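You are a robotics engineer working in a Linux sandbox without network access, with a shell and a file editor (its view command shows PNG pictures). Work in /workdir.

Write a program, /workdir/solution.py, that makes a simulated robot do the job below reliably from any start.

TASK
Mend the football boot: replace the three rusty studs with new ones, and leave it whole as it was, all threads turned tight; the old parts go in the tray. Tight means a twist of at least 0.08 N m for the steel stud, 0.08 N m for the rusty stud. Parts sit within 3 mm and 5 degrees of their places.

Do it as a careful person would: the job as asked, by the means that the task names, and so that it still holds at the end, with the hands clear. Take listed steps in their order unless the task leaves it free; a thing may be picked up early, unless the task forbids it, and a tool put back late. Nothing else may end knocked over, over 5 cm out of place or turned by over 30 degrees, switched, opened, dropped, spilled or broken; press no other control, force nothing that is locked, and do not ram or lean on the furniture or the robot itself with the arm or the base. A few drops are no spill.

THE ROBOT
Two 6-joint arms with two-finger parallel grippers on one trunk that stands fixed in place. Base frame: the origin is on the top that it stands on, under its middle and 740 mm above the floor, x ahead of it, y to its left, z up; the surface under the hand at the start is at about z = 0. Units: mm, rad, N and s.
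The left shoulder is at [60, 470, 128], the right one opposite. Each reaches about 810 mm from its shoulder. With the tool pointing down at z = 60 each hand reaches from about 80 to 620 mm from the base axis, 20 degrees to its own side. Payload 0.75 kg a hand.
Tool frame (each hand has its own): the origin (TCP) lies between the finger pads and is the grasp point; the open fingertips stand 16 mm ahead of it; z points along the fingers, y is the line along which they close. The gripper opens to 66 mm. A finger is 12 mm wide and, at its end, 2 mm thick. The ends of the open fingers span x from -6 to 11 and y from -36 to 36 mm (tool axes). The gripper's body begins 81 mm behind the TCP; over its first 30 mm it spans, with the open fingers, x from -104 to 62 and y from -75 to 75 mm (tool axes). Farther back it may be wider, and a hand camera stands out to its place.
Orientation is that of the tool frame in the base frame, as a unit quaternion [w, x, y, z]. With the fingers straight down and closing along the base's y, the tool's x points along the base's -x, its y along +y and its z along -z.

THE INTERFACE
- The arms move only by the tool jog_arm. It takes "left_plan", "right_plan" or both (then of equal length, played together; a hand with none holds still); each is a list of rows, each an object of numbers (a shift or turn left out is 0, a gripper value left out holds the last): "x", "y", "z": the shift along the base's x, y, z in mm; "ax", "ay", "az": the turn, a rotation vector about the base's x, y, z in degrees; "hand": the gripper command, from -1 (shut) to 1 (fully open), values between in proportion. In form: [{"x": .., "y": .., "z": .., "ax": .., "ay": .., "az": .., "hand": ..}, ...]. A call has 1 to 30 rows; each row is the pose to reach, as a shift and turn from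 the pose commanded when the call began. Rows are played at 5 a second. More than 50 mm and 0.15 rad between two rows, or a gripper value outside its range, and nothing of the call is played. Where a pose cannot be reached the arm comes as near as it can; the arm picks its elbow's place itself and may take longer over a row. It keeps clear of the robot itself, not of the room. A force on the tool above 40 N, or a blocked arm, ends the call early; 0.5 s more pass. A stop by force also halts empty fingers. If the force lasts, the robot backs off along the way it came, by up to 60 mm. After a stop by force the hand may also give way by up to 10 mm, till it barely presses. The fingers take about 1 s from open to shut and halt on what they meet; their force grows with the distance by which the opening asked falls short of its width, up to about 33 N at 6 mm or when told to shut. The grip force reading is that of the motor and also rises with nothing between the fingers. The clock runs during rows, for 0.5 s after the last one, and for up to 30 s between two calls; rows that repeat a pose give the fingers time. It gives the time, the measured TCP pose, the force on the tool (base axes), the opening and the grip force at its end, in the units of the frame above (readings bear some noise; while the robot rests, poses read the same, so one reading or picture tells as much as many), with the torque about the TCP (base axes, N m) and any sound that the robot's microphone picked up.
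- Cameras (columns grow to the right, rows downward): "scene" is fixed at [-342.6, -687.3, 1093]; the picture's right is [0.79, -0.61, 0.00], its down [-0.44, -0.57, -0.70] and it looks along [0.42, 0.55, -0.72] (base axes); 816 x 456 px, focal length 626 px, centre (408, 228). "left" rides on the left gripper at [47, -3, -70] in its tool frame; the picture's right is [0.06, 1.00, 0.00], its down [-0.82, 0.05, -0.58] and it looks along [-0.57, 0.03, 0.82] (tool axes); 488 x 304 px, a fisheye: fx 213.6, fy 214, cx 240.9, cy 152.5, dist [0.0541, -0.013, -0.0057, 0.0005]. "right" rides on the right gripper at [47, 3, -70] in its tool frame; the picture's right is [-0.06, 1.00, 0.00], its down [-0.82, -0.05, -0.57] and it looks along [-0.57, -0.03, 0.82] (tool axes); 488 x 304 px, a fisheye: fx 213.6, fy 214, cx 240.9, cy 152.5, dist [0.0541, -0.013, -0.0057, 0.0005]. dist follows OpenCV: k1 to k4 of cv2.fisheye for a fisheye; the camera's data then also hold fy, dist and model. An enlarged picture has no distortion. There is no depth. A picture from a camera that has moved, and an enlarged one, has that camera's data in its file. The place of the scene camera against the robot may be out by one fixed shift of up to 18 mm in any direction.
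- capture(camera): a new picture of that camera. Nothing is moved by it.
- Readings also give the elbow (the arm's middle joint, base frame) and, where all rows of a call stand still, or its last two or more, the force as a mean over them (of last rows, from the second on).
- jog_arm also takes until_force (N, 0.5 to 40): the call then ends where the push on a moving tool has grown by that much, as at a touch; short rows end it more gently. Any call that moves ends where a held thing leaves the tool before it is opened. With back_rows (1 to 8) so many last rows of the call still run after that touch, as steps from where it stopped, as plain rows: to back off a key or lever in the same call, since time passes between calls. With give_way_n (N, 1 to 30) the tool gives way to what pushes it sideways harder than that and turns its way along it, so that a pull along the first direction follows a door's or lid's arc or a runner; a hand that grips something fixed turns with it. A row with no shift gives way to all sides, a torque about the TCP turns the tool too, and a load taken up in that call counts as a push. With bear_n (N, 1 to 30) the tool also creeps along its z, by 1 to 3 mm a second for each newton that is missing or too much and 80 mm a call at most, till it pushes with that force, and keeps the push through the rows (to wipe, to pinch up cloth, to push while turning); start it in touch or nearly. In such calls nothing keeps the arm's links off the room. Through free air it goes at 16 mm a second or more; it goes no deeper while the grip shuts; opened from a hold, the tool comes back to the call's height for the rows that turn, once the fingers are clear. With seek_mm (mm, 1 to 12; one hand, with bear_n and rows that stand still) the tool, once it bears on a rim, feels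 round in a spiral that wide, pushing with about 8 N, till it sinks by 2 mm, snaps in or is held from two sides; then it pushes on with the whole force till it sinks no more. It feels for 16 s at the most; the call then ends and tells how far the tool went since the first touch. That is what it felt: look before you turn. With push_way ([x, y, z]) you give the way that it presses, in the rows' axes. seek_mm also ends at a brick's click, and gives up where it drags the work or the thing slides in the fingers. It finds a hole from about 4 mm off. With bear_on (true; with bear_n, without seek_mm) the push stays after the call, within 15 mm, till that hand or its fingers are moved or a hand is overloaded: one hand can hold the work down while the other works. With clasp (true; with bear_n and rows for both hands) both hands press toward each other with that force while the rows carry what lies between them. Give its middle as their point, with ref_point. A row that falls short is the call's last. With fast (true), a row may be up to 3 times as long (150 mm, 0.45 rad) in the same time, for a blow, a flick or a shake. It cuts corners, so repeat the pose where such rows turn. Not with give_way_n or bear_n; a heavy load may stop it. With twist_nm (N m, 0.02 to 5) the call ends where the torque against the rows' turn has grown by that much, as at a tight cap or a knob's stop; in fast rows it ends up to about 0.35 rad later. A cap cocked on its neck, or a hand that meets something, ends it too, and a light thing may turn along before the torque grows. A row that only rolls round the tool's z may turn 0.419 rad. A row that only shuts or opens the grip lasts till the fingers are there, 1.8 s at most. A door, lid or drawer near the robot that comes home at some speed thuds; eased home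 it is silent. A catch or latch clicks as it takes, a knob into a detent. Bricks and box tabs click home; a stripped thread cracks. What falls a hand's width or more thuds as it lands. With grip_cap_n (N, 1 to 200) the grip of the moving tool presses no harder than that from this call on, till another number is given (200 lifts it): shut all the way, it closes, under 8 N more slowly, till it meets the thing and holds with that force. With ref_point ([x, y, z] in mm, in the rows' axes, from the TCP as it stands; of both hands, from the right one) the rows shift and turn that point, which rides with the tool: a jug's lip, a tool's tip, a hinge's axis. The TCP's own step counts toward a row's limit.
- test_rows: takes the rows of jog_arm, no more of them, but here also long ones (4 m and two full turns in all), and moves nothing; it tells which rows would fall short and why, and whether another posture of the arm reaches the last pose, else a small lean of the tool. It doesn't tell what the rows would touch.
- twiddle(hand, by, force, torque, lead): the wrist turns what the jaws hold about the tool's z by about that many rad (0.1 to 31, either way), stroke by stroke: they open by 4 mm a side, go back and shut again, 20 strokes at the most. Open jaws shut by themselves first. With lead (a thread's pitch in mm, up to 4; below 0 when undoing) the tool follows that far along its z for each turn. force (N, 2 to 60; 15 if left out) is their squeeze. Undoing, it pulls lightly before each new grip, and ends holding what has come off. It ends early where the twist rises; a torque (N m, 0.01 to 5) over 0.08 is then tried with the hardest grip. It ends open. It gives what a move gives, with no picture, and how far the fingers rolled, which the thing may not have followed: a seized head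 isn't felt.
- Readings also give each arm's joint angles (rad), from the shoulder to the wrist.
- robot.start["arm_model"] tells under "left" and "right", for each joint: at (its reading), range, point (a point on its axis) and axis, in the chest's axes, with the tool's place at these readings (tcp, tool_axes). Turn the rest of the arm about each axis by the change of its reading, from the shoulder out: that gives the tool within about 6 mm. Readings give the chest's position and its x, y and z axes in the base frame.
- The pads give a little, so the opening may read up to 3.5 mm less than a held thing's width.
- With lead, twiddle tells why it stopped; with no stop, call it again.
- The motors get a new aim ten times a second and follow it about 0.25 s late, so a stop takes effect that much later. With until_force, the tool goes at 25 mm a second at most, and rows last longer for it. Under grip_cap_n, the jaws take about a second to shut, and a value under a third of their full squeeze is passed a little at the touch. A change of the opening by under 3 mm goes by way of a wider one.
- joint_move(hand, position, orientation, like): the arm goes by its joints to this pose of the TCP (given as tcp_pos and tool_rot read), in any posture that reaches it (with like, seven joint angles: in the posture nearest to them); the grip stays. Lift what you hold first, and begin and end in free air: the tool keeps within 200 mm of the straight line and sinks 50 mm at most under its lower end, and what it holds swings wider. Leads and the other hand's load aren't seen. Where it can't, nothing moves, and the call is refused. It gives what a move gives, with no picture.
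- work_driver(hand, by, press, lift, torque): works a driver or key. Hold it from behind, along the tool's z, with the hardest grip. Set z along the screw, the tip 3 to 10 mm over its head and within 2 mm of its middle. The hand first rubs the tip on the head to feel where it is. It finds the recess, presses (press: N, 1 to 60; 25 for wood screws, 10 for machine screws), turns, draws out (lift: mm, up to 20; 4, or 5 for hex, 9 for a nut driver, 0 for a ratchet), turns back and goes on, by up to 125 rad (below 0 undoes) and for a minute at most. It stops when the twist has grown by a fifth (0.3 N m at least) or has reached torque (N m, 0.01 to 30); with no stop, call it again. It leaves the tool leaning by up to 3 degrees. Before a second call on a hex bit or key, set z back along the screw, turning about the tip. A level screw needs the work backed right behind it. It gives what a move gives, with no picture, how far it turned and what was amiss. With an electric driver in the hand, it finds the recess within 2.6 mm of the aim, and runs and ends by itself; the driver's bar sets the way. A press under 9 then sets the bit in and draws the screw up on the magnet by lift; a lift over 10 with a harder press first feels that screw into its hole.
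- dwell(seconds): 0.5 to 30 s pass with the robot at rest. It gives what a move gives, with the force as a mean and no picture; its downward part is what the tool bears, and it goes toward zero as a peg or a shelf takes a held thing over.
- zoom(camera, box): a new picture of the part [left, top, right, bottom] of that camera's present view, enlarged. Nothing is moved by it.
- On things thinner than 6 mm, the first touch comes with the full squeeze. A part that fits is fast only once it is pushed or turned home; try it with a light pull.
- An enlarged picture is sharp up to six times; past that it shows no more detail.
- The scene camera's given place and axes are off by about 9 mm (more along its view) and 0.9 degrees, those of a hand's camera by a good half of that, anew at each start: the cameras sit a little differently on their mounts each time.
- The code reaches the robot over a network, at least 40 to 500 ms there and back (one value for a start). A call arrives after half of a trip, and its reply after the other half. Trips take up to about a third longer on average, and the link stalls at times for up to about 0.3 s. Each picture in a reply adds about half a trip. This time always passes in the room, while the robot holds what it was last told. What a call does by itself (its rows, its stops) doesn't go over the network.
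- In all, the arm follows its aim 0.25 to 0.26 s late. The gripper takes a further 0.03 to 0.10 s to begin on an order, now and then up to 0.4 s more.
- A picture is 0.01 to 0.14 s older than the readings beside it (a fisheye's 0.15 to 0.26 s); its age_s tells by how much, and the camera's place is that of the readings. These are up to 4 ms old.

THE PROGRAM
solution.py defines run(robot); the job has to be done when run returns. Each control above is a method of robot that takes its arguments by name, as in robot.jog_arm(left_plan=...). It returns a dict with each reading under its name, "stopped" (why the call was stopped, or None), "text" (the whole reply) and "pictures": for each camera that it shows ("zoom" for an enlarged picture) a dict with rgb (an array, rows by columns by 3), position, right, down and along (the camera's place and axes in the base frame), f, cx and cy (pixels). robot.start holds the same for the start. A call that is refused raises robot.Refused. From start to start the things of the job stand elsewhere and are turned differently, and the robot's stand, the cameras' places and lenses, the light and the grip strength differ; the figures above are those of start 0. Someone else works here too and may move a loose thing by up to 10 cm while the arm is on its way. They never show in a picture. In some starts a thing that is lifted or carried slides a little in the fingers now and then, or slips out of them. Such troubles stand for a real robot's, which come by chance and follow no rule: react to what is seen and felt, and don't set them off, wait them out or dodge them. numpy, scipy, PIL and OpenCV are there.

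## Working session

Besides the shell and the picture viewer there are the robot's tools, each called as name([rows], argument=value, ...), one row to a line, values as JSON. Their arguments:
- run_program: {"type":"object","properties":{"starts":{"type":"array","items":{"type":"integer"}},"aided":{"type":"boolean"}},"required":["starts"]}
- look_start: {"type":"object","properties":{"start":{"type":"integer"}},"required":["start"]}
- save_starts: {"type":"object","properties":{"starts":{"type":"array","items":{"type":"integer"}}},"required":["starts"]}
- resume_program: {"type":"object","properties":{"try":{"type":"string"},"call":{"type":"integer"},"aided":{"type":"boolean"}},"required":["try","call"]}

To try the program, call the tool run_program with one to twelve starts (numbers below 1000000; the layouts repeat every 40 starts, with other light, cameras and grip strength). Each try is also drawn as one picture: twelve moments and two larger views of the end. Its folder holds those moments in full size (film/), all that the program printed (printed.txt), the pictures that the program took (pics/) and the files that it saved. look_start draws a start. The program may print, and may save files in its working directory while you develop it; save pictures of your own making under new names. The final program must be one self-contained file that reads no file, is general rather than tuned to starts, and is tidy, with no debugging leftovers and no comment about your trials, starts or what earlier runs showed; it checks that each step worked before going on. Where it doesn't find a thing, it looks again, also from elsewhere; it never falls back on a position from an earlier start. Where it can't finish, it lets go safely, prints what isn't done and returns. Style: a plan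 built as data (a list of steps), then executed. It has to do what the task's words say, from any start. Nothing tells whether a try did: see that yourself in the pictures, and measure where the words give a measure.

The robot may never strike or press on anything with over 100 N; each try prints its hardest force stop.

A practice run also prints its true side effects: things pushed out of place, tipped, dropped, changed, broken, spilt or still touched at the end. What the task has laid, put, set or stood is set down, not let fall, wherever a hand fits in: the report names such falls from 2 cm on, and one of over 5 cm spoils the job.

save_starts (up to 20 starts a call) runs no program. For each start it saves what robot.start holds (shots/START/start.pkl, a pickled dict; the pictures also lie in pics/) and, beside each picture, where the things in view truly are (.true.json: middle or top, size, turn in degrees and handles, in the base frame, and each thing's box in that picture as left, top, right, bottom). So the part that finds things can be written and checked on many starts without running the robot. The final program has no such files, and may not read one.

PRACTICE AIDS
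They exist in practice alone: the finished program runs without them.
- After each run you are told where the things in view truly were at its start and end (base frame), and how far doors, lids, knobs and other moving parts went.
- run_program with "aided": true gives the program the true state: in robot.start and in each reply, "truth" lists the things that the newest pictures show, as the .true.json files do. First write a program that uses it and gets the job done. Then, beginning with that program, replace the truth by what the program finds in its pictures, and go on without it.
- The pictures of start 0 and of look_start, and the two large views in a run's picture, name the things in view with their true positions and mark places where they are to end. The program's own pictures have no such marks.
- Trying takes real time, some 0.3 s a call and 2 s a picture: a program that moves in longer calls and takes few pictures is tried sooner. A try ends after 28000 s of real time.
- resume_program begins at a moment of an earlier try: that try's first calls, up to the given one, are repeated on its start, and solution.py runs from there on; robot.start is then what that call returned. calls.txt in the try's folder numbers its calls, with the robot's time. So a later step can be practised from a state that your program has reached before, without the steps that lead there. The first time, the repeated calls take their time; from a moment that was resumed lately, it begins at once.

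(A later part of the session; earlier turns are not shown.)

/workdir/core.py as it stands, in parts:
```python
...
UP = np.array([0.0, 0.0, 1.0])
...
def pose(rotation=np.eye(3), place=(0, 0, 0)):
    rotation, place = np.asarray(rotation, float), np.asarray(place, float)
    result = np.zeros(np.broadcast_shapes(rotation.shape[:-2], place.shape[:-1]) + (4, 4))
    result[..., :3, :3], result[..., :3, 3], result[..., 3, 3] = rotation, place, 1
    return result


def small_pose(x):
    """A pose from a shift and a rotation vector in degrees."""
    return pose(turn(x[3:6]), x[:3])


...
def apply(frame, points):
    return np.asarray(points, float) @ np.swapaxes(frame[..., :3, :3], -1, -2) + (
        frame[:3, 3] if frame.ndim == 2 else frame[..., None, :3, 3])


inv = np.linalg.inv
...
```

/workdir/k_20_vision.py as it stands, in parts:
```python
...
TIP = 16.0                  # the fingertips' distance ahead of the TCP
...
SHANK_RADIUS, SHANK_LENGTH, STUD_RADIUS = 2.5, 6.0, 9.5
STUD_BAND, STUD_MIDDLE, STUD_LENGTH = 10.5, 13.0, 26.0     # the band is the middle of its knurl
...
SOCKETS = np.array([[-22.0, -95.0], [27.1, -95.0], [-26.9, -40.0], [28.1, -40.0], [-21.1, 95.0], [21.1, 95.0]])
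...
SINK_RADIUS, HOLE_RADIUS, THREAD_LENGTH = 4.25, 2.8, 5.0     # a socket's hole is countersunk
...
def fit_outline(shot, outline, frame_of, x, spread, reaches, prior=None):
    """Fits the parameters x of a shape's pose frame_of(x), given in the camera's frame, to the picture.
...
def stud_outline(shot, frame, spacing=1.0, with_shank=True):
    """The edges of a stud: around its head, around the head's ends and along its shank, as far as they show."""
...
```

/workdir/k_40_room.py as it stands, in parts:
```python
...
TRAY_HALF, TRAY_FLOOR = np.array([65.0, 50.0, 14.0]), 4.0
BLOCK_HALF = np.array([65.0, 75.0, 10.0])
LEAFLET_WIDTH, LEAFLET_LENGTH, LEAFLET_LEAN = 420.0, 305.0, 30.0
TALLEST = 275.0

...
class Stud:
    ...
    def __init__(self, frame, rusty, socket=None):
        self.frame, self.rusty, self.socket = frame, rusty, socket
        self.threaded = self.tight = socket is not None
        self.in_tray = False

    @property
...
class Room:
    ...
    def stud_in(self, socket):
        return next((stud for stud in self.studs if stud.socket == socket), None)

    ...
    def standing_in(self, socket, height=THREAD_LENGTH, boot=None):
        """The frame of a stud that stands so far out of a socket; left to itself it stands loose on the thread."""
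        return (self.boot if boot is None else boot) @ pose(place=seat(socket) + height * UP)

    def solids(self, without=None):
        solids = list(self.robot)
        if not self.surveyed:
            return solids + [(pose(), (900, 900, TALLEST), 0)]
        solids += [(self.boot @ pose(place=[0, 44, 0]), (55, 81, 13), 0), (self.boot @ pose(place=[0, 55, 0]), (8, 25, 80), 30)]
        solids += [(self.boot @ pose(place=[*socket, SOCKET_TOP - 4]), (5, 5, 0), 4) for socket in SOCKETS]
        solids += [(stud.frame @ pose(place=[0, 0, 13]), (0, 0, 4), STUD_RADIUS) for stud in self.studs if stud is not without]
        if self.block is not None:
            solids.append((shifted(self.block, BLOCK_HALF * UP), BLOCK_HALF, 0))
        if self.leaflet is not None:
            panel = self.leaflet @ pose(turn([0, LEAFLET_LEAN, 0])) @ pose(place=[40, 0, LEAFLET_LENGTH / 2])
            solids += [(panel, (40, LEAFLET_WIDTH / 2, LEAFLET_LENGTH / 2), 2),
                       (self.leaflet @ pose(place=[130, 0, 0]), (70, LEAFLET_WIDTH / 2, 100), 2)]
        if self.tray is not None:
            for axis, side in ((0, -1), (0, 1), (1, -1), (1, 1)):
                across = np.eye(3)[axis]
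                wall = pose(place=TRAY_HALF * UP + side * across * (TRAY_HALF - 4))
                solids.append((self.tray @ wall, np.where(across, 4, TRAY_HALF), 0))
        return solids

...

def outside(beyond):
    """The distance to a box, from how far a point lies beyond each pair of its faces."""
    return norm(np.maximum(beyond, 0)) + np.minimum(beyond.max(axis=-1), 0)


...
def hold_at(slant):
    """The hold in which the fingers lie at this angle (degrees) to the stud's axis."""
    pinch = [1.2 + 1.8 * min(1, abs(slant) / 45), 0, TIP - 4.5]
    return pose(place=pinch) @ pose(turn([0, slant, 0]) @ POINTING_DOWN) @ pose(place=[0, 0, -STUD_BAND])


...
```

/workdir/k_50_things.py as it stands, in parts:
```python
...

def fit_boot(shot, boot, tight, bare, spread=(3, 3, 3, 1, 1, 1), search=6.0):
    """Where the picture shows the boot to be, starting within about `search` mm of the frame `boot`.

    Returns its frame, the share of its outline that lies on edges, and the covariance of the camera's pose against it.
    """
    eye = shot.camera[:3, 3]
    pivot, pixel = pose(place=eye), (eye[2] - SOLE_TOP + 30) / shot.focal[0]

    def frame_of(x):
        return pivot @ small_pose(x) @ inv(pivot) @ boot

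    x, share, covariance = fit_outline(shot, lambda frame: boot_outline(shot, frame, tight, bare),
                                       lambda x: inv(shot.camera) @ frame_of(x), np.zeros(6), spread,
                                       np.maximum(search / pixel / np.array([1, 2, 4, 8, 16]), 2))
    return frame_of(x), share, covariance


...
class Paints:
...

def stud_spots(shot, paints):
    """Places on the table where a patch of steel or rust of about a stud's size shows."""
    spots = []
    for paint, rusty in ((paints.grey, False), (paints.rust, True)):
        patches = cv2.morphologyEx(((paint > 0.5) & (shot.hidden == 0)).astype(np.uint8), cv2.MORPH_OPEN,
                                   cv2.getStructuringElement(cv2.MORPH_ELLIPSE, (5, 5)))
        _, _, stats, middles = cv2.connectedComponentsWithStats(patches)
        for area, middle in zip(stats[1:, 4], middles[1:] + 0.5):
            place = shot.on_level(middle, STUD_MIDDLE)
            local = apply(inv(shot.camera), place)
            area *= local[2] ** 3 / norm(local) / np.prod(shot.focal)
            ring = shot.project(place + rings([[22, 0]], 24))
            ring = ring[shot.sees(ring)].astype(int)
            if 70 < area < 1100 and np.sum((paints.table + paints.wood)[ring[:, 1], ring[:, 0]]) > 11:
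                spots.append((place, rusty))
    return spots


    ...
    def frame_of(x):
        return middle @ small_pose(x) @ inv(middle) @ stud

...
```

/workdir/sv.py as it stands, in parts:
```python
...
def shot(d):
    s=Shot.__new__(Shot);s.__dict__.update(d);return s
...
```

```bash
cd /workdir && python3 - <<'E'
s=open('k_50_things.py').read()
s=s.replace("spread=(3, 3, 3, 1, 1, 1), search=6.0)","spread=(3, 3, 3, 1, 1, 1), search=10.0)")
s=s.replace('''def stud_spots(shot, paints):
    """Places on the table where a patch of steel or rust of about a stud's size shows."""''','''def stud_spots(shot, paints):
    """The pixels at which a patch of steel or rust of about a stud's size shows, and whether it is rust."""''')
s=s.replace("spots.append((place, rusty))","spots.append((middle, rusty))")
s=s.replace('''    def frame_of(x):
        return middle @ small_pose(x) @ inv(middle) @ stud

    x, share, _ = fit_outline(shot, lambda frame: stud_outline(shot, frame), lambda x: inv(shot.camera) @ frame_of(x),
                              np.zeros(6), spread, np.maximum(np.array([search, search / 2, 0.6, 0.4]) / pixel, 2))''','''    def frame_of(x):
        return middle @ small_pose(x) @ inv(middle) @ stud

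    x, share, _ = fit_outline(shot, lambda frame: stud_outline(shot, frame), lambda x: inv(shot.camera) @ frame_of(x),
                              np.zeros(6), spread, np.maximum(np.array([search, search / 2, 0.6, 0.4]) / pixel, 2))''')
open('k_50_things.py','w').write(s)

s=open('k_40_room.py').read()
s=s.replace('''        self.threaded = self.tight = socket is not None
        self.in_tray = False
''','''        self.threaded = self.tight = socket is not None
        self.in_tray = False
''')
s=s.replace('''    def solids(self, without=None):
        solids = list(self.robot)
        if not self.surveyed:
            return solids + [(pose(), (900, 900, TALLEST), 0)]
        solids += [(self.boot @ pose(place=[0, 44, 0]), (55, 81, 13), 0), (self.boot @ pose(place=[0, 55, 0]), (8, 25, 80), 30)]
''','''    def platforms(self):
        """The flat things that a stud may rest on, as (frame, half sizes, height)."""
        listed = ((self.block, BLOCK_HALF, 2 * BLOCK_HALF[2]), (self.boot @ PLATE, PLATE_HALF, PLATE_HALF[2]),
                  (self.tray, TRAY_HALF, TRAY_FLOOR))
        return [platform for platform in listed if platform[0] is not None]

    def level(self, place):
        """The height of the surface under this place."""
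        return next((height for frame, half, height in self.platforms() if lies_over(place, frame, half)), 0.0)

    def in_tray(self, place):
        return self.tray is not None and lies_over(place, self.tray, TRAY_HALF)

    def solids(self, without=None):
        solids = list(self.robot)
        if not self.surveyed:
            return solids + [(pose(), (900, 900, TALLEST), 0)]
        solids += [(self.boot @ PLATE, PLATE_HALF, 0), (self.boot @ pose(place=[0, 55, 0]), (8, 25, 80), 30)]
''')
s=s.replace('''BLOCK_HALF = np.array([65.0, 75.0, 10.0])
''','''BLOCK_HALF = np.array([65.0, 75.0, 10.0])
PLATE, PLATE_HALF = pose(place=[0, 44, 0]), np.array([55.0, 81.0, 13.0])     # the foot of the boot's stand
''')
s=s.replace('''def outside(beyond):''','''def lies_over(place, frame, half):
    return np.all(np.abs(apply(inv(frame), place)[:2]) < half[:2])


def outside(beyond):''')
s=s.replace("0, TIP - 4.5]","0, TIP - 5.5]")
s=s.replace('''        solids += [(stud.frame @ pose(place=[0, 0, 13]), (0, 0, 4), STUD_RADIUS) for stud in self.studs if stud is not without]
''','''        frames = [stud.frame for stud in self.studs if stud.socket is None and stud is not without]
        frames += [self.standing_in(k, 0 if self.stud_in(k) and self.stud_in(k).tight else THREAD_LENGTH)
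                   for k in range(len(SOCKETS)) if self.stud_in(k) is not without]
        solids += [(frame @ pose(place=STUD_MIDDLE * UP), (0, 0, 4), STUD_RADIUS) for frame in frames]
''') if False else s
open('k_40_room.py','w').write(s)
E
grep -n "without" k_40_room.py | head -40; python3 feas.py 2 | head -30
```

```text
83:    def solids(self, without=None):
89:        solids += [(stud.frame @ pose(place=[0, 0, 13]), (0, 0, 4), STUD_RADIUS) for stud in self.studs if stud is not without]
103:    def distance(self, points, without=None):
107:        for frame, half, radius in self.solids(without):
118:    def clearance(self, arm, joints, opening, without=None, load=None):
129:        gaps = np.minimum(self.distance(points, without), points[..., 2] + 4) - radii
137:    def in_sight(self, eyes, target, without=None, width=8.0):
140:        return np.all(self.distance(target + (eyes[:, None] - target) * part, without) > width * (1 - part.T), axis=1)
142:    def way(self, arm, goal, opening, without=None, load=None):
145:        at_ends = self.clearance(arm, ends, opening, without, load)
153:            return np.all(self.clearance(arm, inner, opening, without, load) > np.minimum(needed, 18)[
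162:                nodes = np.vstack([nodes, more[self.clearance(arm, more, opening, without, load) > 22][:40]])
213:def reaches(room, arm, frame, holds, without=None):
221:    gap = room.clearance(arm, joints, OPENING, without)
227:        gap[some] = np.minimum(gap[some], np.where(steady, room.clearance(arm, there, opening, without), -99))
== 2 [240.  15.]
 socket 1 left -68:3.1 -60:2.5 -52:1.6 -45:1.5 -38:1.5 -30:1.5 -20:1.5 20:1.5 30:1.6 38:1.6 45:1.6 52:1.8 60:2.5 68:4.3
 socket 1 right -90:4.5 -78:1.7 -68:1.5 -60:1.5 -52:1.5 -45:1.5 -38:1.5 -30:1.5 -20:1.5 -10:1.4 0:1.4 10:1.5 20:1.5 30:1.6 38:1.6 45:1.6 52:1.6 60:1.5 68:1.5 78:2.0
 socket 2 left -78:1.7 -68:1.7 -60:1.5 -52:1.5 -45:1.5 -38:1.5 -30:1.5 -20:1.5 -10:1.4 0:1.4 10:1.5 20:1.5 30:1.6 38:1.6 45:1.6 52:1.6 60:1.5 68:1.7 78:2.0
 socket 2 right -90:4.5 -78:1.7 -68:1.6 -60:1.5 -52:1.5 -45:1.5 -38:1.5 -30:1.5 -20:1.5 -10:1.4 0:1.4 10:1.5 20:1.5 30:1.6 38:1.6 45:1.6 52:1.6 60:1.5 68:1.6 78:2.0
 socket 5 left -90:2.5 -78:1.6 -68:1.5 -60:1.5 -52:1.5 -45:1.5 -38:1.5 -30:1.5 -20:1.5 -10:1.4 0:1.4 10:1.5 20:1.5 30:1.6 38:1.6 45:1.6 52:1.6 60:1.5 68:1.5 78:1.7 90:3.4
 socket 5 right -78:2.0 -68:1.7 -60:1.7 -52:1.7 -45:1.7 -38:1.6 -30:1.5 -20:2.3 30:1.6 38:1.6 45:1.6 52:1.6 60:1.7 68:1.7 78:2.4
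 stud [183.0, -385.0, 13.0] 0 0 right -45:1.7 -38:1.6 -30:1.6 -20:1.5 -10:1.5 0:1.4 10:1.5 20:1.6 30:1.7 38:1.7 45:1.7 52:1.9
 stud [122.0, -163.0, 13.0] 0 0 left -38:3.0 -30:1.6 -20:1.5 20:1.6 30:1.7 38:1.7 45:1.8
 stud [122.0, -163.0, 13.0] 0 0 right -45:1.7 -38:1.6 -30:1.6 -20:1.5 -10:1.5 0:1.4 10:1.5 20:1.6 30:1.7 38:1.7 45:1.7 52:1.7
 stud [132.0, -79.0, 13.0] 0 0 left -38:5.1 -30:1.6 -20:1.5 -10:1.5 0:1.6 20:1.6 30:1.7 38:1.7 45:1.9
 stud [132.0, -79.0, 13.0] 0 0 right -45:1.7 -38:1.6 -30:1.6 -20:1.5 -10:1.5 0:1.6 10:3.7 20:1.6 30:1.7 38:1.7 45:1.7 52:1.7
0.15526914596557617
```

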